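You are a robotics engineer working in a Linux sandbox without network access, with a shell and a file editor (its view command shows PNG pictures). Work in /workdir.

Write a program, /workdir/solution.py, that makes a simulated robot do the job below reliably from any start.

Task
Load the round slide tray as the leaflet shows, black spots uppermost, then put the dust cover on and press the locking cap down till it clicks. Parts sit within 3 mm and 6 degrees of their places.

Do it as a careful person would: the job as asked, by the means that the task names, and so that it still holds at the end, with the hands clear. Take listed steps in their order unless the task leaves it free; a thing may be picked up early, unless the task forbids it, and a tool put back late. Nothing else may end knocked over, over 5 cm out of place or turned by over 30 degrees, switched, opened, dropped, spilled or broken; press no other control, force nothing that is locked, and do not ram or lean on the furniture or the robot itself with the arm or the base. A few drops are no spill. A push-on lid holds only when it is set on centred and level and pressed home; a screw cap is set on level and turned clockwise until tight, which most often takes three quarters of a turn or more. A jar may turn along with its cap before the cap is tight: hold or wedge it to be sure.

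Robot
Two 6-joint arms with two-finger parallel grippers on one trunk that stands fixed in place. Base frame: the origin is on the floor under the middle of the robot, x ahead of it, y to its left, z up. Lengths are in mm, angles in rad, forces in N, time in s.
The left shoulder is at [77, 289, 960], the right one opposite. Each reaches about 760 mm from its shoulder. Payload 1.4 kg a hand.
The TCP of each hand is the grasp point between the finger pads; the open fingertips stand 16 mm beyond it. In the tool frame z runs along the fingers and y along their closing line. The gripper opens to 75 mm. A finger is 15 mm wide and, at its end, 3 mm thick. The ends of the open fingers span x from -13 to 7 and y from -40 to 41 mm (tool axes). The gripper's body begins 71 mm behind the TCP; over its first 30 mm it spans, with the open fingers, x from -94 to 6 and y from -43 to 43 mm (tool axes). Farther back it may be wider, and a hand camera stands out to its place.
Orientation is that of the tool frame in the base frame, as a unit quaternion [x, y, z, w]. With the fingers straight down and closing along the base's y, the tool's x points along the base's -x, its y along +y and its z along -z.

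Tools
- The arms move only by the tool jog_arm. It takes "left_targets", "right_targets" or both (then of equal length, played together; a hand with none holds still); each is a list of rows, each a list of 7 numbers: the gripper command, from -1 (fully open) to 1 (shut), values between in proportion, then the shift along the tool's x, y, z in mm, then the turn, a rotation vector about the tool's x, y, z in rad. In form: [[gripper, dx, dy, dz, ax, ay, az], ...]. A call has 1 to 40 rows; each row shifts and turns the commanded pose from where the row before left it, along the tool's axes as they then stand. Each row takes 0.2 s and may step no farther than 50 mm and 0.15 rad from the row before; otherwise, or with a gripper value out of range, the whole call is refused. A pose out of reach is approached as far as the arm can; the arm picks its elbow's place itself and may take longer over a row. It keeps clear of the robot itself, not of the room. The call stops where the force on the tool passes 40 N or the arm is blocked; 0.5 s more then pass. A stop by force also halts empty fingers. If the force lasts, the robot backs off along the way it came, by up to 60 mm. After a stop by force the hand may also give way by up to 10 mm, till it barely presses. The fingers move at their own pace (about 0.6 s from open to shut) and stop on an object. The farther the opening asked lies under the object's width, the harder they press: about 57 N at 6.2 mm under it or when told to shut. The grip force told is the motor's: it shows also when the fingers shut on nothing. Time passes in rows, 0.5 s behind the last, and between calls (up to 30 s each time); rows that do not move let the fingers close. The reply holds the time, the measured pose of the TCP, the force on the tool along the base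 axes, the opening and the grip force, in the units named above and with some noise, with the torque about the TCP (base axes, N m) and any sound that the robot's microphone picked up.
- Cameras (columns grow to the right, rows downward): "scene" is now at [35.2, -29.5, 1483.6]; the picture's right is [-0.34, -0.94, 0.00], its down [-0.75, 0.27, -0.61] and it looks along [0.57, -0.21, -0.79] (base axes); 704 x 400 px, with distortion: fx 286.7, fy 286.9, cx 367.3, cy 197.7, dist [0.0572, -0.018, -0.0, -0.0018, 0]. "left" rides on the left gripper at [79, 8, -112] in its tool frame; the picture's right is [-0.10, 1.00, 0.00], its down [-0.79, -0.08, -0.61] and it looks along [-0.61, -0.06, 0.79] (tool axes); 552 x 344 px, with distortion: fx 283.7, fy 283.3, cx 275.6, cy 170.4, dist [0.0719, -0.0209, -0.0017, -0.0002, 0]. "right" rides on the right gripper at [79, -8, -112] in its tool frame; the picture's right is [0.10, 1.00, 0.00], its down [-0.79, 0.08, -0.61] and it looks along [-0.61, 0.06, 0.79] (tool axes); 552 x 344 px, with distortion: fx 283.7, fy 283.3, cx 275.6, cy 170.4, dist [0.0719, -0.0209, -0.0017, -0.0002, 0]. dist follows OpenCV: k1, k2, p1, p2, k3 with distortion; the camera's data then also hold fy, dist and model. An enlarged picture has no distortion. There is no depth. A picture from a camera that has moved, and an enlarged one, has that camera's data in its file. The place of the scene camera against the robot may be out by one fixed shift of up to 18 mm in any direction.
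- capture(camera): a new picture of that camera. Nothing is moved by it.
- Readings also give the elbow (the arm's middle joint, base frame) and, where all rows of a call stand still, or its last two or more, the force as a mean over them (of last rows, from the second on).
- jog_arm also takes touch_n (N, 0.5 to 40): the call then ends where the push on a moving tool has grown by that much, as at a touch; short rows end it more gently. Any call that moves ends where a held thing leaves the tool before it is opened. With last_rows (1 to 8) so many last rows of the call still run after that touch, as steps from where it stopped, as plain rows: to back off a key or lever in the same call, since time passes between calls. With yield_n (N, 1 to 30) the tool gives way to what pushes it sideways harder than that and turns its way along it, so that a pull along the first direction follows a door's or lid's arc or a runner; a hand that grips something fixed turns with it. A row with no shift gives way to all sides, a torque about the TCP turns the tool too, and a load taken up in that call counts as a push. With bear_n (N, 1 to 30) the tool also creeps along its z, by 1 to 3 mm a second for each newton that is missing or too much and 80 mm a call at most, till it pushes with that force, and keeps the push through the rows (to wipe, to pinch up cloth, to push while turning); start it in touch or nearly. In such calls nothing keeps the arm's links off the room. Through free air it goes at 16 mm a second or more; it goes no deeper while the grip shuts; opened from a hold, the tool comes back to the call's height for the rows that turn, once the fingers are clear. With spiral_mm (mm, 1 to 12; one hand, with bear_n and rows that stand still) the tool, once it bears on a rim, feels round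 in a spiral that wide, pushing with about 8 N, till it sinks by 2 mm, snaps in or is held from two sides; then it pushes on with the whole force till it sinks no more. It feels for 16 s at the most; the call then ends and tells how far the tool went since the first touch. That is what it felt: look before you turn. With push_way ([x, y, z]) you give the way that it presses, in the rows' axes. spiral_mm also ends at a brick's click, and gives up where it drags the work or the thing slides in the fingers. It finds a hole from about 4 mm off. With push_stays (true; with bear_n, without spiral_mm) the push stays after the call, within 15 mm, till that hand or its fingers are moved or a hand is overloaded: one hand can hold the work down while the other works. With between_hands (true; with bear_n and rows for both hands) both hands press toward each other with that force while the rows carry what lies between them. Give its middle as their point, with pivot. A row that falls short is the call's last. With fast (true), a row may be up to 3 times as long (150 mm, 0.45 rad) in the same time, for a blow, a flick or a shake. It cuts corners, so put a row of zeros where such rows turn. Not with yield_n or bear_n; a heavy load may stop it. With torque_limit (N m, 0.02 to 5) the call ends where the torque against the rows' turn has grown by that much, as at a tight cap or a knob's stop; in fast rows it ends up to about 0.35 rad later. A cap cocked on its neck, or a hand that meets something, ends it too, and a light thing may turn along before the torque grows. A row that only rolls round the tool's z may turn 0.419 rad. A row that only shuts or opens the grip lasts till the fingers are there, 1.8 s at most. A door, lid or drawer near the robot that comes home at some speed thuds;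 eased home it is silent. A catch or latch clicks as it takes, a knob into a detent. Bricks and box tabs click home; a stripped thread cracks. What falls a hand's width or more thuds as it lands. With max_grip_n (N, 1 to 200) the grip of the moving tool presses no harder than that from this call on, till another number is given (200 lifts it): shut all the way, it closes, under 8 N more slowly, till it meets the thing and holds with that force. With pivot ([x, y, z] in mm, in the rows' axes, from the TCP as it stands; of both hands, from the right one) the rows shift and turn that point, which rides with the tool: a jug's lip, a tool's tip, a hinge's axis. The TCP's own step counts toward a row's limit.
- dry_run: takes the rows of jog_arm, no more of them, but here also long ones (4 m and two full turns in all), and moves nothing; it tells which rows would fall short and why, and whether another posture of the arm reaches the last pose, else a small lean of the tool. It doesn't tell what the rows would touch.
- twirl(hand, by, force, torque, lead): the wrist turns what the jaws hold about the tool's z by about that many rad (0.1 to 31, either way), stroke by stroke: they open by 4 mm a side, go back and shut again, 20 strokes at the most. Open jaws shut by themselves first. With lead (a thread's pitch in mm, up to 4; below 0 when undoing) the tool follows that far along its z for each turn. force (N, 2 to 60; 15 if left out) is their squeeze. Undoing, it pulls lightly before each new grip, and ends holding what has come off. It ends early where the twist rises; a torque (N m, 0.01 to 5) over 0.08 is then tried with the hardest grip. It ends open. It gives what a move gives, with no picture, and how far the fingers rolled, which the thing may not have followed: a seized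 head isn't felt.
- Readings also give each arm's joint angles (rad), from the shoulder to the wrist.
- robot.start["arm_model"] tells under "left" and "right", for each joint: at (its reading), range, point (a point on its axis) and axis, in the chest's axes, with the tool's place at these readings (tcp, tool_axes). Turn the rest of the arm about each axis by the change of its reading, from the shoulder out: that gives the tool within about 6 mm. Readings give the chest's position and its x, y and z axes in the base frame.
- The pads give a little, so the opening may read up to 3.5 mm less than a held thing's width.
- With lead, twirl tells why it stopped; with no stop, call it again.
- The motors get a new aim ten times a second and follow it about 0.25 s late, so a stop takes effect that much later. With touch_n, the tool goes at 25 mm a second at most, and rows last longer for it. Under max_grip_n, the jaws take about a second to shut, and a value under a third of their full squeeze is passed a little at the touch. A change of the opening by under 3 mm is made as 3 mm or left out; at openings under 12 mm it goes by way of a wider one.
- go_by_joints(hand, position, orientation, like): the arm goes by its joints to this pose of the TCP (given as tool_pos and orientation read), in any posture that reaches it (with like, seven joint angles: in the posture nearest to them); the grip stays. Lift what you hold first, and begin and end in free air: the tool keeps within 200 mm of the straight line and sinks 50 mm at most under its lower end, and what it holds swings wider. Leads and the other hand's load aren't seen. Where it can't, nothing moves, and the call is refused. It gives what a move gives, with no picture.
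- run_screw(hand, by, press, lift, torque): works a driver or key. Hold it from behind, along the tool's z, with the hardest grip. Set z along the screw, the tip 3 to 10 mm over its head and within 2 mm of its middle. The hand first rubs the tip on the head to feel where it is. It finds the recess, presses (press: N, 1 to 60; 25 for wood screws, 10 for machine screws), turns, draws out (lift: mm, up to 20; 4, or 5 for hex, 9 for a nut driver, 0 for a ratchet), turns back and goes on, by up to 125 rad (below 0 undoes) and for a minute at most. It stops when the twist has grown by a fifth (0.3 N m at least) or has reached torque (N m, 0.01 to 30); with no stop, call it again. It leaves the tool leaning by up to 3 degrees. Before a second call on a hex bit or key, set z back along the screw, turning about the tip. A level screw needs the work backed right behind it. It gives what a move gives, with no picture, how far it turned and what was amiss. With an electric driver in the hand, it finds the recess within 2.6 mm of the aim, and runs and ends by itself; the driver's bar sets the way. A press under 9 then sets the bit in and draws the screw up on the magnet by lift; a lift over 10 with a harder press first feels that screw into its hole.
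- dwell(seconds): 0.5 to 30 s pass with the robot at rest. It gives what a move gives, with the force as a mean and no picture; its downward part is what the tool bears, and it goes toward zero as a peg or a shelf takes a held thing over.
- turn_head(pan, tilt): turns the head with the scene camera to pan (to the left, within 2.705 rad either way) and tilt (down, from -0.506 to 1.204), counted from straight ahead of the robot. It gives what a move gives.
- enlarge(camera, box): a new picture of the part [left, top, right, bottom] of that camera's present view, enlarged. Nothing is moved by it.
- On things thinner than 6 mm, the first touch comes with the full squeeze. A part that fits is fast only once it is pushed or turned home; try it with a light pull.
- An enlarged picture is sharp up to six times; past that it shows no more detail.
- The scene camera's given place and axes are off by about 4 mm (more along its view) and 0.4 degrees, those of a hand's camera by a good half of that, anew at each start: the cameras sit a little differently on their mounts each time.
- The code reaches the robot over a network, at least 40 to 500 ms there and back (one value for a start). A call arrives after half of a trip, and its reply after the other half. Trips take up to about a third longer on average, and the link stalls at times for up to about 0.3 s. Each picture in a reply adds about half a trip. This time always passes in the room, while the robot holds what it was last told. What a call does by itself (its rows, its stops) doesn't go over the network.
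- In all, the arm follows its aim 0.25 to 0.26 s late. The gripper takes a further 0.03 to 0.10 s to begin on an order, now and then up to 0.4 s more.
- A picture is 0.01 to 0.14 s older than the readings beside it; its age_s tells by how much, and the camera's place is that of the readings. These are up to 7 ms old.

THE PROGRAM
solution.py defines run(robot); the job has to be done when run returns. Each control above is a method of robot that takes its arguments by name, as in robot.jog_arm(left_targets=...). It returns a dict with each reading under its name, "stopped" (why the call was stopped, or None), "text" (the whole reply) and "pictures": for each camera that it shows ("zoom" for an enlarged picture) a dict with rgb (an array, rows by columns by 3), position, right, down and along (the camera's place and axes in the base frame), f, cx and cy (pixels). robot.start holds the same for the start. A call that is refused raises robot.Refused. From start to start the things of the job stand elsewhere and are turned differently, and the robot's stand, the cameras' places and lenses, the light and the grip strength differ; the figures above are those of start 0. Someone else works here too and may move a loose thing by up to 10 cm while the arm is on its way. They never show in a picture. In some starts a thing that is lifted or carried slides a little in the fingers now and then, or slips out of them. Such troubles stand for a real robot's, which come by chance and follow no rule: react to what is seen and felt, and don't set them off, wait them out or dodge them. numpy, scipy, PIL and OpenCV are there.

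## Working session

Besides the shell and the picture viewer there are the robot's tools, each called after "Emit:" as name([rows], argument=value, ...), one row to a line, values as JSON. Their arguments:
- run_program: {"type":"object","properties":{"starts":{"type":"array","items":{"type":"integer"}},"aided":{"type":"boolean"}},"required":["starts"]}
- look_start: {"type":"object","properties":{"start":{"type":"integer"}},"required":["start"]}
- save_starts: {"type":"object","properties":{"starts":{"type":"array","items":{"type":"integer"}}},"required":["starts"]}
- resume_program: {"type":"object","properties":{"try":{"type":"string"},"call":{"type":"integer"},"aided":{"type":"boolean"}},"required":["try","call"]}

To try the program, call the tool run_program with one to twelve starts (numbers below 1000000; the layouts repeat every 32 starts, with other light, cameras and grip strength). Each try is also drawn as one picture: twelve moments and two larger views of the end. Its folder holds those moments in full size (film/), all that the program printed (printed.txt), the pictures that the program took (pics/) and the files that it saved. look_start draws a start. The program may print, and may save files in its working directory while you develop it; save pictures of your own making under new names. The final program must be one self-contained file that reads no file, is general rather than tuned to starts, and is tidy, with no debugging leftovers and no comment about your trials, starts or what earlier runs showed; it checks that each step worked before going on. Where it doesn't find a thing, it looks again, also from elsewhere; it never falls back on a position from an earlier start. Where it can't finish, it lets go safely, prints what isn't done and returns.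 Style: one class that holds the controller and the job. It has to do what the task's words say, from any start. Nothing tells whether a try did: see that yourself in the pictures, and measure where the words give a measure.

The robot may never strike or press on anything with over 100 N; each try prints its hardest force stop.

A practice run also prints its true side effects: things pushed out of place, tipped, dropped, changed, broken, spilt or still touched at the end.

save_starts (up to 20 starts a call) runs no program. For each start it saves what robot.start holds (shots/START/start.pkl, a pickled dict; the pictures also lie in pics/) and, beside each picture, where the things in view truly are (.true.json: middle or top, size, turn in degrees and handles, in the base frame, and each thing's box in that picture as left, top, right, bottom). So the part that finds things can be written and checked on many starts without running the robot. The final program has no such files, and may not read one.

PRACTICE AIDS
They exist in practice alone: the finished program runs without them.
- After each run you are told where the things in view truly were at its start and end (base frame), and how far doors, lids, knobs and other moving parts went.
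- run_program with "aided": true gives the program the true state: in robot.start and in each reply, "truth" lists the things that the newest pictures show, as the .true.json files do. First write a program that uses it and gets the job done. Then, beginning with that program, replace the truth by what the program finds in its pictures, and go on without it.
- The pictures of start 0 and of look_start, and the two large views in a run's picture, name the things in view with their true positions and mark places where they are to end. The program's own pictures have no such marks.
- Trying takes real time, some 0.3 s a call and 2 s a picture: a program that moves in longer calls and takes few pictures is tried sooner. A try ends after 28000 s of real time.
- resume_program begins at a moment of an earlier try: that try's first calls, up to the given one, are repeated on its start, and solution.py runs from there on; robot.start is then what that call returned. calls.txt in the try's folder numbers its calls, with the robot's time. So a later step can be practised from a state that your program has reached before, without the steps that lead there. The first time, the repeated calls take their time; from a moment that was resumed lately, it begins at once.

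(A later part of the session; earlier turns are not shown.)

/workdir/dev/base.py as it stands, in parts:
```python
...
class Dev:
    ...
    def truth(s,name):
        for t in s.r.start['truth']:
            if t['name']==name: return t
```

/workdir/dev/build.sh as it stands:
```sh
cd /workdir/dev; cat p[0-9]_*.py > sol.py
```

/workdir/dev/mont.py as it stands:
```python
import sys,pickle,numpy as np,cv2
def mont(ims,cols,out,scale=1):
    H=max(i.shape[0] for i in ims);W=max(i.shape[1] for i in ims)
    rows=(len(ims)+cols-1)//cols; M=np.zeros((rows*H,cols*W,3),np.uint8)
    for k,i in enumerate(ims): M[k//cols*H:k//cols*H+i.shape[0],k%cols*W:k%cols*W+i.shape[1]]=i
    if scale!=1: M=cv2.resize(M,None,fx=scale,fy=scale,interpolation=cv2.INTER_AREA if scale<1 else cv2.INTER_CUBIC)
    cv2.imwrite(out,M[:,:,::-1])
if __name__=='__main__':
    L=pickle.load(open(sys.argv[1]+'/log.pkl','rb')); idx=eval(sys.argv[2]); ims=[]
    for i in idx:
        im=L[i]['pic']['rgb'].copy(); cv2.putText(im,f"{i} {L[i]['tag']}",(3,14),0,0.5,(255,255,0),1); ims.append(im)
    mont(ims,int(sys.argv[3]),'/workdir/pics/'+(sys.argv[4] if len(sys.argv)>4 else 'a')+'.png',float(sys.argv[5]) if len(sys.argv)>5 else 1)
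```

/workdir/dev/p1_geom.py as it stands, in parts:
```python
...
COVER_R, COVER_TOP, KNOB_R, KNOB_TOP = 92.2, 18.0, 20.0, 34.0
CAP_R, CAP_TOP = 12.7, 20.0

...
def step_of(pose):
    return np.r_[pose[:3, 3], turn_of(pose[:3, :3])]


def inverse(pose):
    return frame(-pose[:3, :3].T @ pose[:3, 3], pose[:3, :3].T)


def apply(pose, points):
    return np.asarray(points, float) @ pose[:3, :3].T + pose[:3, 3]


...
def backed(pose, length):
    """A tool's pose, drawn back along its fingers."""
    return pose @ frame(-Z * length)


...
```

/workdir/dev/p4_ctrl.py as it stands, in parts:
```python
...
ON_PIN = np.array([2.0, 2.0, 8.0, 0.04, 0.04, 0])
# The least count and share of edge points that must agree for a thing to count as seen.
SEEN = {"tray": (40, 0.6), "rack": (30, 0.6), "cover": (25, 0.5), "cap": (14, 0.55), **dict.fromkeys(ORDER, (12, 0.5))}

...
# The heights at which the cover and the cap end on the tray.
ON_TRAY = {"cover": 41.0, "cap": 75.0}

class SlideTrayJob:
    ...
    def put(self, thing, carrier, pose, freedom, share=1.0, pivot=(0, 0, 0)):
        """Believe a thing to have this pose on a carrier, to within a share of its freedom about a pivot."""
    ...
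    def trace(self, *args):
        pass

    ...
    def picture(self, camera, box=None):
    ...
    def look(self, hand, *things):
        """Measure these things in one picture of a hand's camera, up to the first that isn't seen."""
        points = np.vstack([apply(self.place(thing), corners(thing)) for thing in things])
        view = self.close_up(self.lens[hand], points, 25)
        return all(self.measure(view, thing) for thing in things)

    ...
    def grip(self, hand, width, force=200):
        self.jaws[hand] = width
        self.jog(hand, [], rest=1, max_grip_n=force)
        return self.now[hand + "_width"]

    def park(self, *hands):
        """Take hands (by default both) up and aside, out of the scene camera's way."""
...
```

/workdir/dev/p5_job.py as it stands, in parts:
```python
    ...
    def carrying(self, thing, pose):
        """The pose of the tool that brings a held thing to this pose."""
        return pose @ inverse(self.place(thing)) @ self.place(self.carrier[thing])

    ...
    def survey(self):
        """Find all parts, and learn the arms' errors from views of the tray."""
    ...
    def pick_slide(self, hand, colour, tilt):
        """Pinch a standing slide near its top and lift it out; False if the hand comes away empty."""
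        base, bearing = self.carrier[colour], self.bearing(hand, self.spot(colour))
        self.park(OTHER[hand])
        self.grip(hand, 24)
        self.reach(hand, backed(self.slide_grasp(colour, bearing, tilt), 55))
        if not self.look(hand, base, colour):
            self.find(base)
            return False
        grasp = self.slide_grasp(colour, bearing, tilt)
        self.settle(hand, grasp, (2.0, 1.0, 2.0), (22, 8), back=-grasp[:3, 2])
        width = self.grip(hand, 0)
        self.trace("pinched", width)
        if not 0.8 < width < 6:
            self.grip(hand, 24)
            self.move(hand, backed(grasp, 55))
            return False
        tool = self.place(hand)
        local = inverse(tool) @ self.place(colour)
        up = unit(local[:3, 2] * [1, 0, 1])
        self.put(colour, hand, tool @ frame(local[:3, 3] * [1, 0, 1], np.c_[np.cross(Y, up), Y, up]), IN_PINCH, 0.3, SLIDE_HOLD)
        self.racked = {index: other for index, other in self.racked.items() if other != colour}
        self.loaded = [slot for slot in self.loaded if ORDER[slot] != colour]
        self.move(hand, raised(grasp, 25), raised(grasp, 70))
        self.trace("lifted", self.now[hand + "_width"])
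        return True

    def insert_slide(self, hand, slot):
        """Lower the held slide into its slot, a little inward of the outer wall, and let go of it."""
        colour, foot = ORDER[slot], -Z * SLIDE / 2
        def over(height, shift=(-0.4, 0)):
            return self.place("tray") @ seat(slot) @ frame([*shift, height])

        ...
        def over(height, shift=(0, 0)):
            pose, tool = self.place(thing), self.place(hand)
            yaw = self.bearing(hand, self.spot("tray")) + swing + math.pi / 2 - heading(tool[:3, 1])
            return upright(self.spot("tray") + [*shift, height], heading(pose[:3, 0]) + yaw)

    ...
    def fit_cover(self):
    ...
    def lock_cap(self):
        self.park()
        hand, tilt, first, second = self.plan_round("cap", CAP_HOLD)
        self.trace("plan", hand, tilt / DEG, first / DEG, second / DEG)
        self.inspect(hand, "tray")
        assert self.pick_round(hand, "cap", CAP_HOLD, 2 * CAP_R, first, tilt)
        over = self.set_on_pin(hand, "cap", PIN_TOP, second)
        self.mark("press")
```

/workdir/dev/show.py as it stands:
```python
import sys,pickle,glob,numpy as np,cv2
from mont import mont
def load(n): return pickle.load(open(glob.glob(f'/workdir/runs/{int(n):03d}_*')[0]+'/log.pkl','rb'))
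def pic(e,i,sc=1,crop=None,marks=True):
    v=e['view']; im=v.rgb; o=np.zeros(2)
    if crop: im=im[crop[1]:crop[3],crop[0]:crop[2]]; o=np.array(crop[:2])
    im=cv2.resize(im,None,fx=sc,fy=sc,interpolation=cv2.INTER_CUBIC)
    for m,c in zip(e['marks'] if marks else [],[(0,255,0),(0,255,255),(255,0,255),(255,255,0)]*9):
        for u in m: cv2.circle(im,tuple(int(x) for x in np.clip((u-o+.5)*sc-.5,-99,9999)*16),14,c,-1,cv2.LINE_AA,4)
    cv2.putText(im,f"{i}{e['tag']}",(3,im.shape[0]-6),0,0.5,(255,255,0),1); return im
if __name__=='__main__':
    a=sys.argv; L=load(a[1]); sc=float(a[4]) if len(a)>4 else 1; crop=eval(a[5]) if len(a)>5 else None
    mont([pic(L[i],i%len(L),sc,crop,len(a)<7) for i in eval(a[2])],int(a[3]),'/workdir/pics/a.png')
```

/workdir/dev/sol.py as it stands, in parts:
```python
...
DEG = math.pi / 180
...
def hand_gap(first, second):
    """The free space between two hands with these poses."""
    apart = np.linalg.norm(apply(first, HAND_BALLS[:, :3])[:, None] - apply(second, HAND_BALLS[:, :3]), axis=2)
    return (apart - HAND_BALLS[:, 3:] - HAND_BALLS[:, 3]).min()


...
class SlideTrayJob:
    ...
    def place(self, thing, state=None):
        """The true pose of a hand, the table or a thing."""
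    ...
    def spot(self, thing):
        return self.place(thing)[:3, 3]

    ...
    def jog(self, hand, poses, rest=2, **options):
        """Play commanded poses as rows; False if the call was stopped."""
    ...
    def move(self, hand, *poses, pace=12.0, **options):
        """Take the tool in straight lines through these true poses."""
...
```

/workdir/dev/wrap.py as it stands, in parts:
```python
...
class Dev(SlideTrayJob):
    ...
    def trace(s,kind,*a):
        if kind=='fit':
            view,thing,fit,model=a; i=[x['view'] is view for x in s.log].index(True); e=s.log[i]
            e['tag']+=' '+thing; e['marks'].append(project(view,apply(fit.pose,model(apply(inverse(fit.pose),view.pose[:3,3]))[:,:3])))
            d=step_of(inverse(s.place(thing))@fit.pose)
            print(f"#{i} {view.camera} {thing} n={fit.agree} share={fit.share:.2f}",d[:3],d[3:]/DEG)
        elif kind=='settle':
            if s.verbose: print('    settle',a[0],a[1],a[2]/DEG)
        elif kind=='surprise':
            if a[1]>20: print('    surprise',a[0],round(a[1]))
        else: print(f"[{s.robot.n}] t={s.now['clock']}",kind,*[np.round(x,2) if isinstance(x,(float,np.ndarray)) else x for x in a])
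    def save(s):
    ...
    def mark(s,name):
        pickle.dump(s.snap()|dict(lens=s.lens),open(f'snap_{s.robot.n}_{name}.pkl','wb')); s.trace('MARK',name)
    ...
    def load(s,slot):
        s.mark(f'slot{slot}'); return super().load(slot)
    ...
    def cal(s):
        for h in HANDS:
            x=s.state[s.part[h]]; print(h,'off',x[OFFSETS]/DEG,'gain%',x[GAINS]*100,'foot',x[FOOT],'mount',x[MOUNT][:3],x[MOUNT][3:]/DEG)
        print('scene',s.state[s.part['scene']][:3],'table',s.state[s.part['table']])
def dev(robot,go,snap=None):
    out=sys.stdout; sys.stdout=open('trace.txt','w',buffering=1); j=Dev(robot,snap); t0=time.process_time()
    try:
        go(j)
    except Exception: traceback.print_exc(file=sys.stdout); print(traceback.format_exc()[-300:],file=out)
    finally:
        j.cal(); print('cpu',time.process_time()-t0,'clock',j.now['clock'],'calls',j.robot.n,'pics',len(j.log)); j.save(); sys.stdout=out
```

View /workdir/pics/a.png

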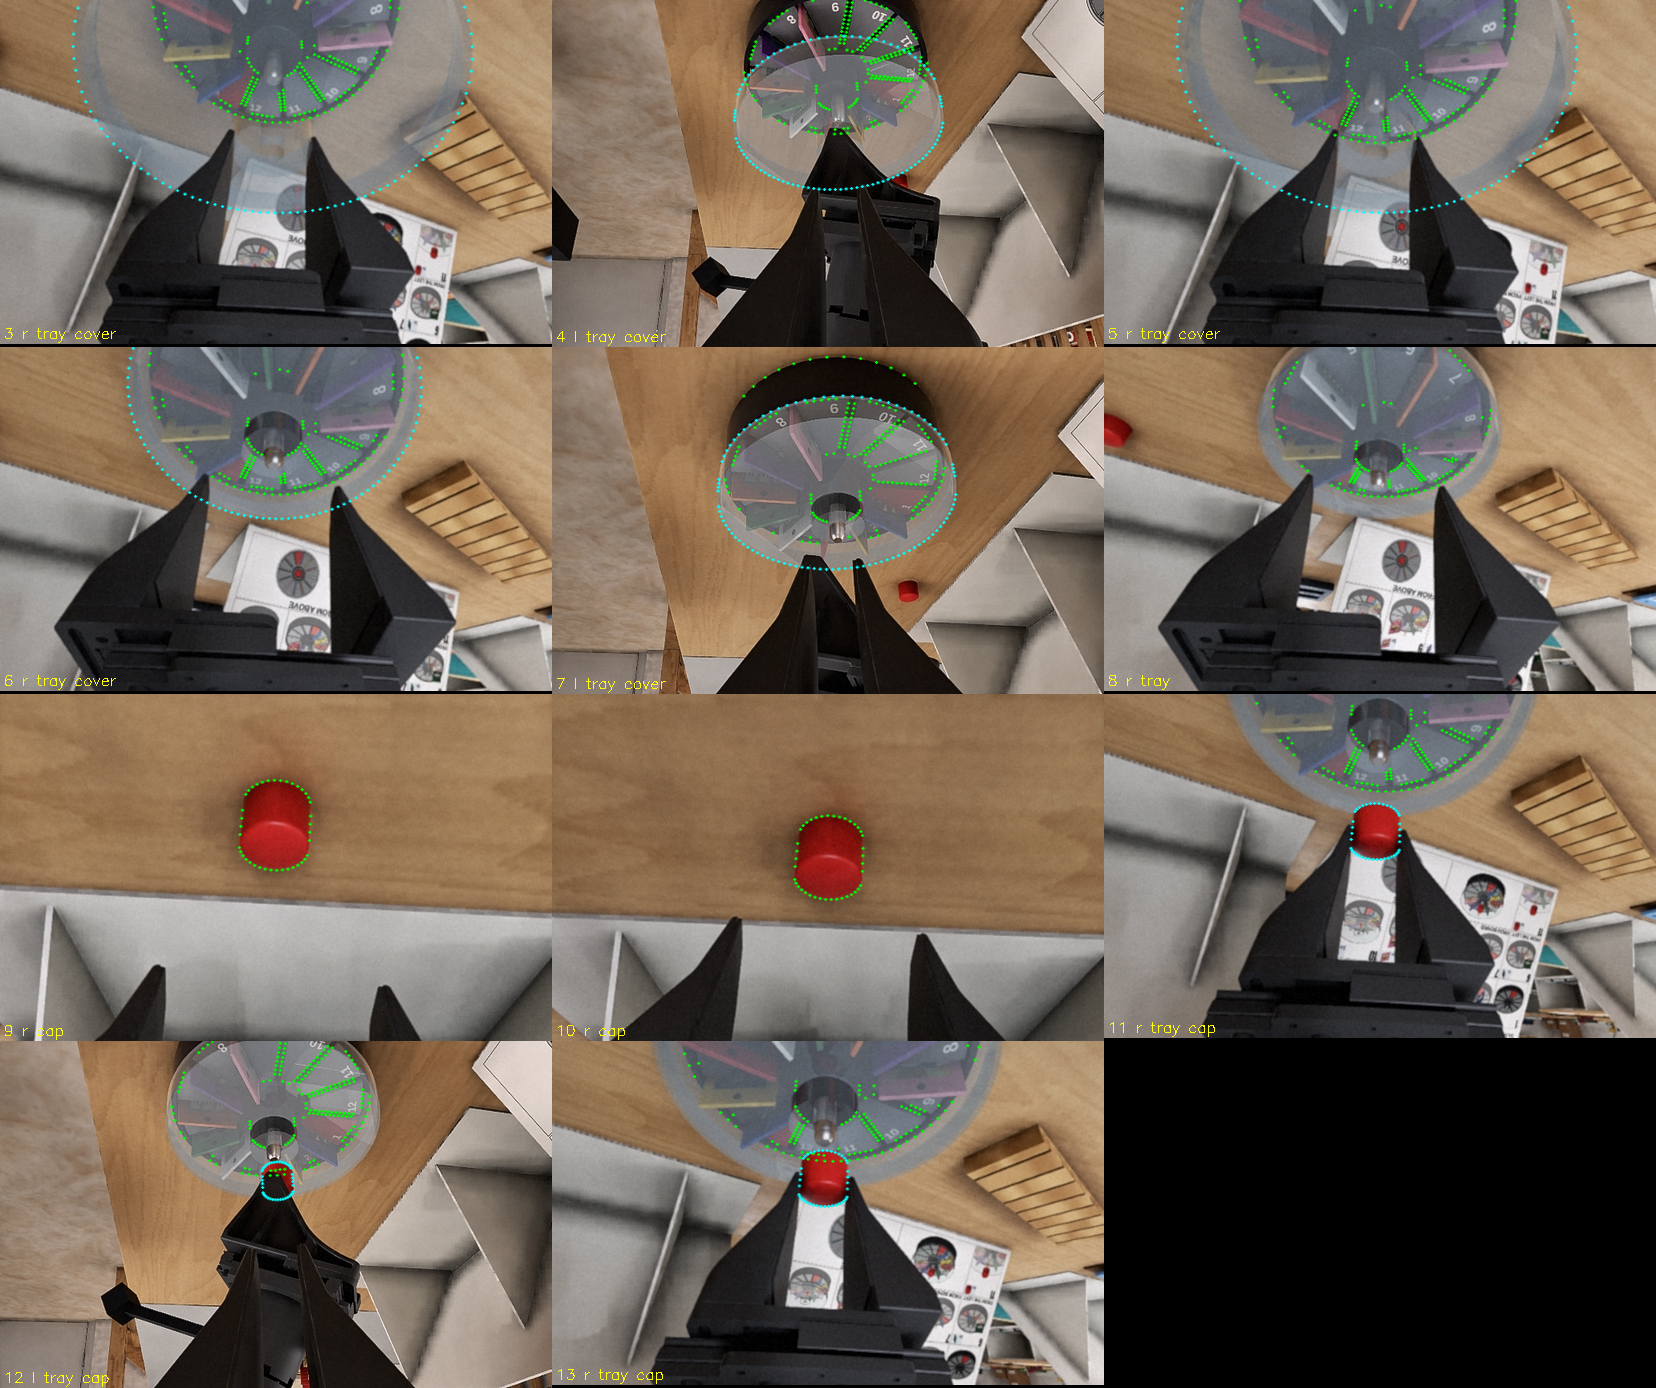

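```bash
cd /workdir; python3 -c "
import pickle
tr,start=pickle.load(open('runs/012_start5/truth.pkl','rb'))
for k in ('locking cap','dust cover','blue slide','slide sorter'): print([t for t in start['truth'] if t['name']==k])"
cat > /workdir/solution.py <<'E'
import sys; sys.path.insert(0,'/workdir/dev')
from wrap import *
def go(j):
    h='right'
    for f in (6,12,18,25):
        down=-j.place(h)[2,:3]
        j.jog(h,[],rest=12,bear_n=f,push_way=down.tolist())
        print(f,apply(inverse(j.place('tray')),j.spot('cap')),step_of(inverse(j.place('tray'))@j.place('cap'))[3:]/DEG); print(j.now['text'])
    j.move(h,j.place(h)); print(j.now['text'])
def run(robot): dev(robot,go,'/workdir/runs/021_start5/snap_341_press.pkl')
E
```

```text
[{'name': 'locking cap', 'centre': [633.0, -343.0, 750.0], 'size': [26.0, 26.0, 21.0], 'yaw': -44.0, 'tilt': 0, 'foot_top_z': [740.0, 761.0]}]
[{'name': 'dust cover', 'centre': [495.0, -363.0, 757.0], 'size': [185.0, 185.0, 34.0], 'yaw': 97.0, 'tilt': 0, 'foot_top_z': [740.0, 774.0]}]
[{'name': 'blue slide', 'centre': [516.0, 155.0, 771.0], 'size': [3.0, 50.0, 50.0], 'yaw': -103.0, 'tilt': 0, 'foot_top_z': [746.0, 796.0]}]
[{'name': 'slide sorter', 'centre': [529.0, 207.0, 751.0], 'size': [284.0, 66.0, 22.0], 'yaw': -103.0, 'tilt': 0, 'foot_top_z': [740.0, 762.0]}]
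```

Emit:
resume_program(try="runs/021_start5", call=341)

```text
start 5: the program ran to its end; ended at 598 s after 5 calls; force stops 0; side effects: talk cap is still touched; picture: runs/022_start5/film.png
truly, at the start (base frame, mm): round slide tray middle [493.0, -115.0, 784.0], turned -48.0 degrees; blue slide middle [516.0, 155.0, 771.0], turned -103.0 degrees; yellow slide middle [541.0, 260.0, 771.0], turned -103.0 degrees; red slide middle [499.0, 85.0, 771.0], turned -103.0 degrees; white slide middle [558.0, 330.0, 771.0], turned -103.0 degrees; green slide middle [533.0, 225.0, 771.0], turned -103.0 degrees; orange slide middle [508.0, 120.0, 771.0], turned -103.0 degrees; purple slide middle [550.0, 295.0, 771.0], turned -103.0 degrees; pink slide middle [525.0, 190.0, 771.0], turned -103.0 degrees; dust cover middle [495.0, -363.0, 757.0], turned 97.0 degrees; locking cap middle [633.0, -343.0, 750.0], turned -44.0 degrees; black divider middle [444.0, 630.0, 756.0], turned -90.0 degrees; front cover middle [535.0, 630.0, 756.0], turned -90.0 degrees; yellow ticket pad middle [448.0, 800.0, 758.0], turned -90.0 degrees; ribbed board middle [535.0, 715.0, 747.0], turned -90.0 degrees; slide sorter middle [529.0, 207.0, 751.0], turned -103.0 degrees
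truly, at the end (base frame, mm): round slide tray middle [486.0, -122.0, 784.0], turned 63.0 degrees; blue slide middle [537.0, -147.0, 771.0], turned 63.0 degrees; yellow slide middle [517.0, -170.0, 771.0], turned 33.0 degrees; red slide middle [489.0, -179.0, 771.0], turned 3.0 degrees; white slide middle [460.0, -172.0, 771.0], turned -27.0 degrees; green slide middle [438.0, -153.0, 771.0], turned -57.0 degrees; orange slide middle [429.0, -125.0, 771.0], turned -87.0 degrees; purple slide middle [435.0, -96.0, 771.0], turned -117.0 degrees; pink slide middle [456.0, -74.0, 771.0], turned -147.0 degrees; dust cover middle [487.0, -122.0, 799.0], turned 127.0 degrees; locking cap middle [486.0, -122.0, 827.0], turned -18.0 degrees; slide sorter middle [528.0, 206.0, 751.0], turned -103.0 degrees; type leaflet middle [786.0, -325.0, 873.0], turned 90.0 degrees; slide leaflet middle [763.0, 138.0, 873.0], turned -91.0 degrees
```

```bash
cd /workdir; cat runs/022_start5/trace.txt | grep -v "^left_\|chest\|head\|elbow\|joint"
```

```text
6 [-0.5  0.2 75.1] [-0.2 -0.3 53. ]
clock: 587.3
right_tool_pos: [479.2, -125.4, 841.4]
right_orientation: [-0.169, 0.962, 0.065, 0.202]
right_wrist_force: [-1.3, -0.5, 8.3]
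right_mean force: [-0.72, -0.61, 6.57]
right_moment: [-0.05, -0.02, 0.04]
right_width: 24.6
right_gripper_force: 54.8
   SOUND 343 heard: snap
12 [-1.2 -0.1 73.6] [ 0.  -0.3 52.9]
clock: 590.3
right_tool_pos: [478.5, -125.5, 839.9]
right_orientation: [-0.168, 0.963, 0.067, 0.202]
right_wrist_force: [-2.8, -1.3, 13.6]
right_mean force: [-2.95, -1.63, 12.15]
right_moment: [-0.09, -0.01, -0.01]
right_width: 24.6
right_gripper_force: 55.8
heard: snap
18 [-1.1  0.2 72.9] [ 0.1 -0.7 52.8]
clock: 593.4
right_tool_pos: [478.6, -125.3, 839.2]
right_orientation: [-0.167, 0.962, 0.067, 0.206]
right_wrist_force: [-6.0, -2.9, 18.7]
right_mean force: [-4.95, -2.89, 17.88]
right_moment: [0.01, -0.06, -0.03]
right_width: 24.6
right_gripper_force: 54.5
25 [-1.2  0.5 72.1] [ 0.2 -1.  52.8]
clock: 596.4
right_tool_pos: [478.5, -124.9, 838.3]
right_orientation: [-0.167, 0.961, 0.067, 0.208]
right_wrist_force: [-8.8, -5.4, 24.9]
right_mean force: [-7.94, -4.12, 24.13]
right_moment: [-0.09, -0.07, -0.04]
right_width: 24.6
right_gripper_force: 55.0
clock: 597.6
right_tool_pos: [478.2, -124.5, 837.8]
right_orientation: [-0.165, 0.96, 0.064, 0.217]
right_wrist_force: [-9.1, -5.0, 26.1]
right_mean force: [-9.58, -4.86, 25.85]
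right_moment: [-0.05, 0.01, 0.0]
right_width: 24.6
right_gripper_force: 55.0
left off [-0.2  0.1 -0.1  0.9  0.2 -6.1] gain% [-0.3  0.9 -0.2 -0.2 -0.1 -0.2] foot [17.8 -3.1  1.6] mount [0.1 0.6 0.8] [ 0.1 -0.2 -0.2]
right off [ 1.   0.1  0.1 -0.8  3.1 -1.6] gain% [-0.3  0.1 -0.1  0.6  0.  -0.3] foot [12.9  4.4 -1.4] mount [ 2.4 -0.3 -2.9] [-0.1 -0.  -0.1]
scene [-5.  -3.2  4.1] table [-0.3]
cpu 0.039416383 clock 597.6 calls 346 pics 0
```

```bash
cd /workdir/dev
python3 - <<'E'
s=open('p1_geom.py').read()
s=s.replace("CAP_R, CAP_TOP = 12.7, 20.0","CAP_R, CAP_TOP = 12.8, 21.0")
open('p1_geom.py','w').write(s)
s=open('p4_ctrl.py').read()
s=s.replace('{"cover": 41.0, "cap": 75.0}','{"cover": 42.0, "cap": 76.0}')
s=s.replace('"tray": (40, 0.6)','"tray": (40, 0.5)')
open('p4_ctrl.py','w').write(s)
s=open('p5_job.py').read()
s=s.replace('''        self.mark("press")
''','''        for depth in range(12, 100, 12):
            self.move(hand, self.carrying("cap", over(ON_TRAY["cap"] - depth)))
            self.trace("press", depth, self.now[hand + "_wrist_force"], self.now.get("heard"), apply(inverse(over(0)), self.spot("cap")))
            if self.now.get("heard") or self.now[hand + "_wrist_force"][2] > 30:
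                break
        self.move(hand, self.carrying("cap", over(ON_TRAY["cap"] + 1)))
        pose = over(ON_TRAY["cap"])
        self.grip(hand, 52)
        self.put("cap", "tray", pose, ON_PIN, 0.5)
        self.move(hand, backed(self.place(hand), 60))
        self.look(hand, "tray", "cover", "cap")
        self.trace("cap at", apply(inverse(self.place("tray")), self.spot("cap")))
        self.park()
''')
s=s.replace('''        self.trace("lifted", self.now[hand + "_width"])
        return True

    def insert''','''        self.trace("lifted", self.now[hand + "_width"])
        assert self.now[hand + "_width"] > 0.8
        return True

    def insert''')
open('p5_job.py','w').write(s)
s=open('wrap.py').read()
s=s.replace("        else: print(f\"[{s.robot.n}]","        elif kind=='stopped':\n            print(f'[{s.robot.n}] STOPPED',s.now['text'][:900].replace(chr(10),' | '))\n        else: print(f\"[{s.robot.n}]")
s=s.replace("finally:\n        j.cal()","finally:\n        if j.now['clock']<1e9 and 'cap at' not in open('trace.txt').read():\n            for c in ('left','right','scene'): j.picture(c)\n        j.cal()")
open('wrap.py','w').write(s)
E
sh build.sh
cat > /workdir/solution.py <<'E'
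import sys; sys.path.insert(0,'/workdir/dev')
from wrap import *
def go(j):
    j.survey()
    for slot in range(8): j.load(slot)
    j.fit_cover(); j.lock_cap()
def run(robot): dev(robot,go)
E
cat > /workdir/dev/sm.sh <<'E'
# short summary of traces
for d in /workdir/runs/$(printf %03d $1)_start${2:-*}; do echo "== $d"; awk '/STOPPED|SOUND|surprise|Error|cpu|steps| find |cap at|cover at|press| turn /{print} /share=/{split($5,a,"="); if(a[2]<0.6)print} /entered/{split($0,a,"["); n=split(a[3],b," "); if(b[n]+0>6)print}' $d/trace.txt | grep -v "^\[[0-9]\]\|^\[1[01]\]" | cut -c1-${3:-170}; done
E
```

```text
(no output)
```

Emit:
run_program(starts=[2,8,12,13], aided=true)

```text
start 2: the program ran to its end; ended at 565 s after 329 calls; force stops 0; side effects: none; picture: runs/023_start2/film.png
truly, at the start (base frame, mm): round slide tray middle [512.0, -29.0, 784.0], turned -136.0 degrees; blue slide middle [524.0, 234.0, 771.0], turned -110.0 degrees; yellow slide middle [560.0, 335.0, 771.0], turned -110.0 degrees; red slide middle [499.0, 166.0, 771.0], turned -110.0 degrees; white slide middle [585.0, 403.0, 771.0], turned -110.0 degrees; green slide middle [548.0, 302.0, 771.0], turned -110.0 degrees; orange slide middle [511.0, 200.0, 771.0], turned -110.0 degrees; purple slide middle [573.0, 369.0, 771.0], turned -110.0 degrees; pink slide middle [536.0, 268.0, 771.0], turned -110.0 degrees; dust cover middle [553.0, -307.0, 757.0], turned -74.0 degrees; locking cap middle [397.0, -245.0, 750.0], turned 12.0 degrees; black divider middle [445.0, 730.0, 756.0], turned -90.0 degrees; slide sorter middle [542.0, 285.0, 751.0], turned -110.0 degrees; front cover middle [535.0, 730.0, 756.0], turned -90.0 degrees
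truly, at the end (base frame, mm): round slide tray middle [504.0, -45.0, 784.0], turned 53.0 degrees; blue slide middle [549.0, -79.0, 771.0], turned 53.0 degrees; yellow slide middle [527.0, -98.0, 771.0], turned 23.0 degrees; red slide middle [497.0, -101.0, 771.0], turned -7.0 degrees; white slide middle [470.0, -90.0, 771.0], turned -37.0 degrees; green slide middle [452.0, -67.0, 771.0], turned -67.0 degrees; orange slide middle [448.0, -39.0, 771.0], turned -97.0 degrees; purple slide middle [460.0, -11.0, 771.0], turned -127.0 degrees; pink slide middle [483.0, 7.0, 771.0], turned -157.0 degrees; dust cover middle [505.0, -45.0, 799.0], turned -43.0 degrees; locking cap middle [504.0, -45.0, 827.0], turned 32.0 degrees

start 8: the program ran to its end; ended at 578 s after 334 calls; force stops 0; side effects: none; picture: runs/023_start8/film.png
truly, at the start (base frame, mm): round slide tray middle [481.0, -162.0, 784.0], turned -115.0 degrees; blue slide middle [516.0, 85.0, 771.0], turned -64.0 degrees; yellow slide middle [469.0, 182.0, 771.0], turned -64.0 degrees; red slide middle [547.0, 20.0, 771.0], turned -64.0 degrees; white slide middle [438.0, 247.0, 771.0], turned -64.0 degrees; green slide middle [485.0, 150.0, 771.0], turned -64.0 degrees; orange slide middle [531.0, 52.0, 771.0], turned -64.0 degrees; purple slide middle [453.0, 215.0, 771.0], turned -64.0 degrees; pink slide middle [500.0, 117.0, 771.0], turned -64.0 degrees; dust cover middle [483.0, -491.0, 757.0], turned -124.0 degrees; locking cap middle [630.0, -49.0, 750.0], turned -180.0 degrees; black divider middle [444.0, 630.0, 756.0], turned -90.0 degrees; slide sorter middle [492.0, 133.0, 751.0], turned -64.0 degrees; front cover middle [535.0, 630.0, 756.0], turned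 -90.0 degrees; yellow ticket pad middle [448.0, 800.0, 758.0], turned -90.0 degrees; ribbed board middle [535.0, 715.0, 747.0], turned -90.0 degrees
truly, at the end (base frame, mm): round slide tray middle [479.0, -183.0, 784.0], turned 161.0 degrees; blue slide middle [497.0, -129.0, 771.0], turned 161.0 degrees; yellow slide middle [522.0, -145.0, 771.0], turned 131.0 degrees; red slide middle [534.0, -172.0, 771.0], turned 101.0 degrees; white slide middle [533.0, -201.0, 771.0], turned 71.0 degrees; green slide middle [516.0, -225.0, 771.0], turned 42.0 degrees; orange slide middle [490.0, -238.0, 771.0], turned 11.0 degrees; purple slide middle [461.0, -238.0, 771.0], turned -19.0 degrees; pink slide middle [436.0, -220.0, 771.0], turned -49.0 degrees; dust cover middle [479.0, -183.0, 799.0], turned -86.0 degrees; locking cap middle [479.0, -183.0, 827.0], turned 171.0 degrees; black divider middle [444.0, 630.0, 756.0], turned -90.0 degrees

start 12: the program ran to its end; ended at 649 s after 354 calls; force stops 0; side effects: none; picture: runs/023_start12/film.png
truly, at the start (base frame, mm): round slide tray middle [525.0, -131.0, 784.0], turned -33.0 degrees; blue slide middle [587.0, 110.0, 771.0], turned -62.0 degrees; yellow slide middle [536.0, 205.0, 771.0], turned -62.0 degrees; red slide middle [621.0, 47.0, 771.0], turned -62.0 degrees; white slide middle [501.0, 269.0, 771.0], turned -62.0 degrees; green slide middle [553.0, 173.0, 771.0], turned -62.0 degrees; orange slide middle [604.0, 78.0, 771.0], turned -62.0 degrees; purple slide middle [518.0, 237.0, 771.0], turned -62.0 degrees; pink slide middle [570.0, 142.0, 771.0], turned -62.0 degrees; dust cover middle [492.0, -486.0, 757.0], turned 0.0 degrees; locking cap middle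 [439.0, -326.0, 750.0], turned 106.0 degrees; black divider middle [445.0, 630.0, 756.0], turned -90.0 degrees; front cover middle [535.0, 630.0, 756.0], turned -90.0 degrees; ribbed board middle [535.0, 715.0, 747.0], turned -90.0 degrees; yellow ticket pad middle [448.0, 800.0, 758.0], turned -90.0 degrees; slide sorter middle [561.0, 158.0, 751.0], turned -62.0 degrees
truly, at the end (base frame, mm): round slide tray middle [506.0, -123.0, 784.0], turned 67.0 degrees; blue slide middle [558.0, -145.0, 771.0], turned 67.0 degrees; yellow slide middle [540.0, -168.0, 771.0], turned 37.0 degrees; red slide middle [513.0, -179.0, 771.0], turned 7.0 degrees; white slide middle [484.0, -175.0, 771.0], turned -23.0 degrees; green slide middle [461.0, -156.0, 771.0], turned -53.0 degrees; orange slide middle [450.0, -130.0, 771.0], turned -83.0 degrees; purple slide middle [453.0, -100.0, 771.0], turned -113.0 degrees; pink slide middle [472.0, -77.0, 771.0], turned -143.0 degrees; dust cover middle [506.0, -122.0, 799.0], turned 45.0 degrees; locking cap middle [506.0, -123.0, 827.0], turned 133.0 degrees; black divider middle [445.0, 630.0, 756.0], turned -90.0 degrees

start 13: the program ran to its end; ended at 623 s after 368 calls; force stops 0; side effects: none; picture: runs/023_start13/film.png
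truly, at the start (base frame, mm): round slide tray middle [378.0, -191.0, 784.0], turned 61.0 degrees; blue slide middle [537.0, 69.0, 771.0], turned -75.0 degrees; yellow slide middle [508.0, 173.0, 771.0], turned -75.0 degrees; red slide middle [556.0, 0.0, 771.0], turned -75.0 degrees; white slide middle [489.0, 243.0, 771.0], turned -75.0 degrees; green slide middle [518.0, 139.0, 771.0], turned -75.0 degrees; orange slide middle [547.0, 34.0, 771.0], turned -75.0 degrees; purple slide middle [499.0, 208.0, 771.0], turned -75.0 degrees; pink slide middle [527.0, 104.0, 771.0], turned -75.0 degrees; dust cover middle [478.0, -460.0, 757.0], turned -100.0 degrees; locking cap middle [564.0, -172.0, 750.0], turned 158.0 degrees; black divider middle [395.0, 580.0, 756.0], turned -90.0 degrees; front cover middle [485.0, 580.0, 756.0], turned -90.0 degrees; ribbed board middle [485.0, 665.0, 747.0], turned -90.0 degrees; yellow ticket pad middle [398.0, 750.0, 758.0], turned -90.0 degrees; blue ticket pad middle [572.0, 580.0, 758.0], turned -90.0 degrees
truly, at the end (base frame, mm): round slide tray middle [351.0, -194.0, 784.0], turned 61.0 degrees; blue slide middle [400.0, -222.0, 771.0], turned 61.0 degrees; yellow slide middle [380.0, -243.0, 771.0], turned 31.0 degrees; red slide middle [352.0, -251.0, 771.0], turned 1.0 degrees; white slide middle [324.0, -244.0, 771.0], turned -29.0 degrees; green slide middle [303.0, -224.0, 771.0], turned -59.0 degrees; orange slide middle [294.0, -195.0, 771.0], turned -89.0 degrees; purple slide middle [301.0, -167.0, 771.0], turned -119.0 degrees; pink slide middle [321.0, -146.0, 771.0], turned -149.0 degrees; dust cover middle [351.0, -194.0, 799.0], turned -60.0 degrees; locking cap middle [351.0, -194.0, 827.0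], turned 163.0 degrees; black divider middle [395.0, 580.0, 756.0], turned -90.0 degrees; front cover middle [485.0, 580.0, 756.0], turned -90.0 degrees
```

```bash
sh /workdir/dev/sm.sh 23
```

```text
== /workdir/runs/023_start12
[51] t=93.4 turn right -50.05 15.0
[93] t=167.8 turn right 97.4 15.0
[133] t=238.3 turn right -38.02 15.0
[225] t=400.5 turn right 89.42 15.0
#76 right tray n=85 share=0.56 [ 0.6 -0.  -0.1] [ 0.2 -0.  -0.2]
[320] t=579.1 cover at [ 0.   0.4 41.8]
#81 right tray n=81 share=0.59 [-0.9  0.9  0.2] [ 0.1 -0.1 -0.2]
[347] t=630.9 press 12 [2.4, 1.6, 6.4] None [ 0.4  0.1 75.6]
   SOUND 348 heard: snap
[348] t=632.4 press 24 [3.1, 0.9, 9.4] snap [ 0.2  0.4 74.3]
[352] t=637.4 cap at [-0.1  0.2 74.4]
cpu 26.305448348 clock 648.4 calls 354 pics 85
== /workdir/runs/023_start13
[28] t=52.8 turn right -97.4 15.0
[67] t=114.2 turn right -60.61 15.0
[107] t=182.5 turn right 97.4 15.0
[146] t=247.6 turn right -28.99 15.0
[240] t=398.8 turn right 88.96 15.0
[337] t=562.4 cover at [-0.1  0.6 41.9]
   SOUND 362 heard: snap
[362] t=608.6 press 12 [-1.4, 1.4, 8.5] snap [-0.4 -0.1 74.6]
[366] t=612.9 cap at [-0.   0.1 74.3]
cpu 27.01044801 clock 623.0 calls 368 pics 84
== /workdir/runs/023_start2
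#1 scene tray n=132 share=0.33 [ 5.4 -0.1 -5.1] [-0.1 -0.1 -4.6]
[75] t=127.8 turn right 97.4 25.0
    surprise 0 26
    surprise 0.3 23
    surprise 1 23
    surprise 3 23
    surprise 0 23
[165] t=279.4 turn right 94.58 25.0
[201] t=346.6 entered [ 6.9 -5.  14.1]
#69 right cover n=30 share=0.56 [-0.2  0.4 -0.1] [-0.2  0.1 -0. ]
#71 right tray n=78 share=0.58 [ 0.9  0.  -0. ] [ 0.1 -0.  -0.4]
[297] t=499.5 cover at [-0.1  0.9 42. ]
#77 right tray n=79 share=0.58 [-1.2 -0.5  0.1] [ 0.2  0.1 -0.1]
[322] t=548.1 press 12 [2.5, 1.4, 7.2] None [ 0.7  0.3 74.6]
   SOUND 323 heard: snap
[323] t=549.7 press 24 [2.6, 0.9, 7.9] snap [-0.1  1.3 73.1]
[327] t=554.3 cap at [-0.2  0.1 74.2]
cpu 25.454253717999997 clock 565.4 calls 329 pics 81
== /workdir/runs/023_start8
[79] t=138.1 turn right 97.4 15.0
[169] t=287.3 turn right 97.4 15.0
[234] t=397.0 turn right 89.98 15.0
[303] t=516.9 cover at [ 0.3 -0.6 41.7]
   SOUND 328 heard: snap
[328] t=563.8 press 12 [-3.1, 0.5, 8.5] snap [-0.3 -0.4 73.9]
[332] t=568.3 cap at [ 0.1 -0.1 74.7]
cpu 28.209022491000002 clock 578.1 calls 334 pics 83
```

```bash
cd /workdir; grep -B22 -A22 "entered \[ 6.9" runs/023_start2/trace.txt | cut -c1-110; grep -B4 -A6 "surprise 0 26" runs/023_start2/trace.txt; grep "plan\|turn\|rise" runs/023_start13/trace.txt runs/023_start12/trace.txt | cut -d: -f2-; head -20 runs/023_start8/trace.txt
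```

```text
    settle 0 [ 2.  -0.7  4.2] [-0.3 -0.5 -0.1]
[177] t=303.3 rise [-3.3 -7.4  7.2]
[178] t=305.5 rise [-7.4 -6.9  1.5]
#47 right tray n=142 share=0.84 [ 2.7  0.  -0.2] [-0.1 -0.  -0.6]
[182] t=310.3 plan orange left 25.0 0.0
#48 left rack n=148 share=0.97 [ 1.9 -0.8  0.3] [0.3 0.1 0.3]
#48 left orange n=35 share=1.00 [-0.  -0.1 -0. ] [0.7 0.  0.2]
    settle 22 [ 3.7 -0.9 -1.2] [ 0.1 -0.4 -0.3]
    settle 8 [ 1.3 -0.6 -0.4] [ 0.   0.  -0.2]
    settle 0 [ 1.6 -0.9  1.5] [ 0.   0.  -0.2]
[190] t=327.5 pinched 2.0
[191] t=329.9 lifted 2.0
#49 left tray n=169 share=0.87 [-1.1  1.3  1.6] [-0.   0.   0.1]
#49 left orange n=24 share=1.00 [0.4 0.2 0.3] [ 0.1 -0.6  0. ]
    settle 12 [ 0.8  0.3 -0.9] [ 0.1  0.  -0.3]
    settle 0 [ 0.6  0.6 -1.7] [ 0.   0.2 -0.1]
#50 right tray n=112 share=0.85 [-1.3 -0.6 -0.8] [-0.   0.1  0.1]
#50 right orange n=48 share=0.81 [ 0.4 -0.  -1.6] [0.2 1.5 0.1]
#51 left tray n=132 share=0.89 [-0.4 -0.3  0.3] [-0.2  0.   0. ]
#51 left orange n=24 share=1.00 [ 0.2  0.1 -0.3] [ 0.2 -2.   0. ]
    settle 5 [ 3.3 -3.8  7.4] [ 0.7 -0.8 -0.3]
    settle 0 [-0.6  0.4  0.4] [ 0.1  0.1 -0. ]
[201] t=346.6 entered [ 6.9 -5.  14.1]
    settle 5 [-2.1  1.2 -5.2] [-0.3  0.8  0.2]
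    settle 0 [ 0.2 -0.7 -1.5] [-0.2  0.3  0.2]
    settle 0 [ 0.4  0.9 -0.9] [ 0.1 -0.1 -0.1]
    settle 0 [ 0.4  0.9 -0.9] [ 0.1 -0.1 -0.1]
    settle 0 [ 0.1  0.5 -1. ] [ 0.1 -0.1 -0.1]
[208] t=355.6 entered [-0.6  0.2  3.1]
    settle 0 [ 0.4  1.2 -3.1] [-0.3  0.1  0.1]
    settle 0 [ 0.6  1.6 -0.9] [-0.  -0.3 -0.2]
#52 left tray n=115 share=0.91 [ 1.3 -0.3  1.1] [ 0.3 -0.1  0.1]
#52 left orange n=30 share=0.97 [-0.3 -0.7  0.3] [ 0.2 -0.2 -0.1]
#53 right tray n=128 share=0.84 [ 0.1  0.2 -0.6] [-0.  0. -0.]
#53 right orange n=25 share=0.81 [-0.1 -0.1 -0.7] [ 0.1  0.1 -0.1]
[215] t=362.8 seated orange [-0.1 -0.3 -0.3] [ 0.4 -0.1 -0.1]
[215] t=362.8 MARK slot6
[215] t=362.8 plan purple left 25.0 0.0
#54 left rack n=164 share=0.96 [-0.8  0.6 -3.5] [0.5 0.3 0. ]
#54 left purple n=35 share=1.00 [-0.4 -0.6 -0. ] [-0.6  0.   0. ]
    settle 22 [ 2.2  0.6 -5.3] [-0.1  0.4 -0.2]
    settle 8 [0.1 1.4 0.8] [-0.2  0.1 -0.2]
    settle 0 [-0.5 -0.4  0.2] [ 0.1 -0.4 -0.1]
[223] t=379.7 pinched 2.0
[224] t=382.1 lifted 2.0
[113] t=195.3 seated red [ 0.2 -0.  -0.3] [ 0.1 -0.1 -0. ]
[113] t=195.3 MARK slot3
[113] t=195.3 plan white left 25.0 0.0
#34 left rack n=134 share=0.92 [-2.4  1.4 -5.2] [ 0.3  0.2 -0.4]
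    surprise 0 26
    surprise 0.3 23
    surprise 1 23
    surprise 3 23
    surprise 0 23
#34 left white n=35 share=1.00 [-0.4  0.1 -0.1] [0.3 0.  0.1]
    settle 22 [ 1.9 -0.1 -3.5] [-0.   0.2 -0.2]
[28] t=52.8 plan blue right 35.0 -103.88
[28] t=52.8 turn right -97.4 15.0
[38] t=71.2 rise [-2.   0.1  7.9]
[39] t=73.0 rise [-5.2 -1.2  0.6]
[43] t=77.7 plan blue right 35.0 0.0
[67] t=114.2 plan yellow left 25.0 -60.61
[67] t=114.2 turn right -60.61 15.0
[77] t=135.4 rise [-2.6  2.5  7.2]
[78] t=137.2 rise [-5.2 -0.1  0.3]
[82] t=142.3 plan yellow left 25.0 0.0
[107] t=182.5 plan red right 30.0 113.76
[107] t=182.5 turn right 97.4 15.0
[117] t=205.7 rise [ 0.9 -0.6  6.3]
[118] t=207.4 rise [-2.9 -1.3  0.3]
[122] t=212.2 plan red right 30.0 0.0
[146] t=247.6 plan white left 25.0 -28.99
[146] t=247.6 turn right -28.99 15.0
[156] t=266.4 rise [-2.9  1.4  5.6]
[157] t=268.2 rise [-5.5 -0.4  0.1]
[161] t=274.1 plan white left 25.0 0.0
[188] t=315.4 plan green left 25.0 0.0
[212] t=354.2 plan orange left 30.0 0.0
[240] t=398.8 plan purple left 25.0 88.96
[240] t=398.8 turn right 88.96 15.0
[250] t=420.1 rise [-2.2 -3.9  5.5]
[251] t=421.9 rise [-5.1 -3.9 -0.1]
[255] t=426.6 plan purple left 25.0 0.0
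[280] t=467.7 plan pink left 25.0 0.0
[310] t=522.8 plan right 15.0 0.0 0.0
[339] t=573.1 plan right 15.0 0.0 0.0
[28] t=54.6 plan blue right 50.0 0.0
[51] t=93.4 plan yellow left 35.0 -50.05
[51] t=93.4 turn right -50.05 15.0
[60] t=113.7 rise [1.8 4.  2.5]
[61] t=115.6 rise [-0.3  3.4  0.3]
[65] t=121.1 plan yellow left 30.0 0.0
[93] t=167.8 plan red right 50.0 103.42
[93] t=167.8 turn right 97.4 15.0
[105] t=193.7 rise [0.7 0.5 9.5]
[106] t=196.1 rise [-4.1  1.2  1.2]
[110] t=202.4 plan red right 50.0 0.0
[133] t=238.3 plan white left 30.0 -38.02
[133] t=238.3 turn right -38.02 15.0
[145] t=262.2 rise [-1.4  0.8  9.8]
[146] t=264.5 rise [-4.5 -0.2  0.4]
[150] t=270.4 plan white left 30.0 0.0
[174] t=311.3 plan green left 30.0 0.0
[201] t=357.3 plan orange left 40.0 0.0
[225] t=400.5 plan purple left 30.0 89.42
[225] t=400.5 turn right 89.42 15.0
[237] t=426.9 rise [-2.5 -2.4  7.7]
[238] t=429.2 rise [-6.  -1.9  0.6]
[242] t=435.8 plan purple left 30.0 0.0
[266] t=478.3 plan pink left 30.0 0.0
[292] t=532.8 plan right 15.0 0.0 0.0
[322] t=590.0 plan right 15.0 0.0 0.0
[0] t=0.0 find tray
#1 scene tray n=362 share=0.91 [ 2.5 -0.8 -3.2] [ 0.  -0.1  5.4]
[5] t=8.9 steps 5
[5] t=8.9 find rack
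#3 scene rack n=205 share=0.91 [ 4.7  0.4 -0.4] [ 0.  -0.  -1.4]
[8] t=10.7 find cover
#5 scene cover n=85 share=0.90 [-3.9  2.9  0.4] [-0.   0.1  2.3]
[11] t=12.9 find cap
#7 scene cap n=40 share=0.98 [-1.1 -2.  -0.1] [-0.  0.  0.]
#8 left tray n=253 share=0.89 [17.4  0.5 -3.7] [-2.1 -0.8 -3.4]
#9 left tray n=262 share=0.93 [-0.8 -0.6  1.8] [0.1 0.1 0.1]
#10 left tray n=260 share=0.84 [-0.4 -1.9 -1.6] [-0.1  0.2  0. ]
#11 right tray n=307 share=0.86 [  8.8 -11.1   4.8] [-2.   2.3  2.5]
#12 right tray n=276 share=0.80 [ 3.4 -1.6  1.5] [-0.2  0.2 -0.3]
#13 right tray n=260 share=0.91 [1.3 2.8 0.4] [ 0.1 -0.4 -0. ]
[28] t=52.6 MARK slot0
[28] t=52.6 plan blue right 35.0 0.0
#14 right rack n=184 share=0.89 [ 1.1  1.  -0.2] [ 0.3 -0.   0.1]
#14 right blue n=34 share=1.00 [-0.4  0.1 -0.1] [ 0.6 -0.5 -0.2]
    settle 22 [ 2.5  0.1 -0.5] [-0.   0.1  0. ]
```

```bash
cd /workdir/dev; python3 - <<'E'
import re
s=open('show.py').read()
s=s.replace("def load(n): return pickle.load(open(glob.glob(f'/workdir/runs/{int(n):03d}_*')[0]+'/log.pkl','rb'))","def load(n):\n    n,_,k=str(n).partition('_'); return pickle.load(open(glob.glob(f'/workdir/runs/{int(n):03d}_start'+(k or '*'))[0]+'/log.pkl','rb'))")
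open('show.py','w').write(s)
E
python3 show.py 23_2 "[49,50,51,53]" 2 1.3; python3 - <<'E'
from show import *
from sol import *
L=load('23_2')
for i in (49,50,51,53):
    e=L[i]; print(i,hand_gap(e['places']['left'],e['places']['right']),e['now']['left_elbow'],e['now']['right_elbow'],e['now']['left_joint angles'],e['now']['left_wrist_force'], e['places']['left'][:3,3],e['places']['right'][:3,3])
E
```

```text
49 370.51636265648744 [200.9, 157.0, 1152.2] [6.1, -231.0, 1201.2] [0.794, 0.756, 0.0, 1.101, 0.862, 1.878, 0.59] [-0.6, 1.1, -0.3] [453.48485607 -33.58496542 895.72802672] [ 208.7407479  -476.20434543 1069.05747053]
50 76.22169979051807 [207.2, 151.0, 1144.1] [81.9, -296.2, 1224.1] [0.794, 0.801, 0.0, 1.243, 0.679, 1.874, 0.593] [-0.9, -1.4, -0.1] [453.79663731 -35.33747727 840.23389162] [ 381.96335952 -204.72392093 1009.69108382]
51 76.24493300387235 [207.2, 151.0, 1144.1] [81.9, -296.2, 1224.1] [0.794, 0.801, 0.0, 1.243, 0.679, 1.874, 0.593] [-0.9, -1.4, -0.1] [453.55407143 -35.3465706  839.60183221] [ 382.45536926 -204.73299883 1010.25342817]
53 76.80389283140556 [194.2, 155.1, 1155.9] [84.0, -296.1, 1224.1] [0.824, 0.735, 0.0, 1.381, 0.609, 1.89, 0.621] [-0.1, -0.2, -1.1] [432.46549242 -32.24849008 834.91023742] [ 385.27707303 -204.17720451  966.81741319]
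```

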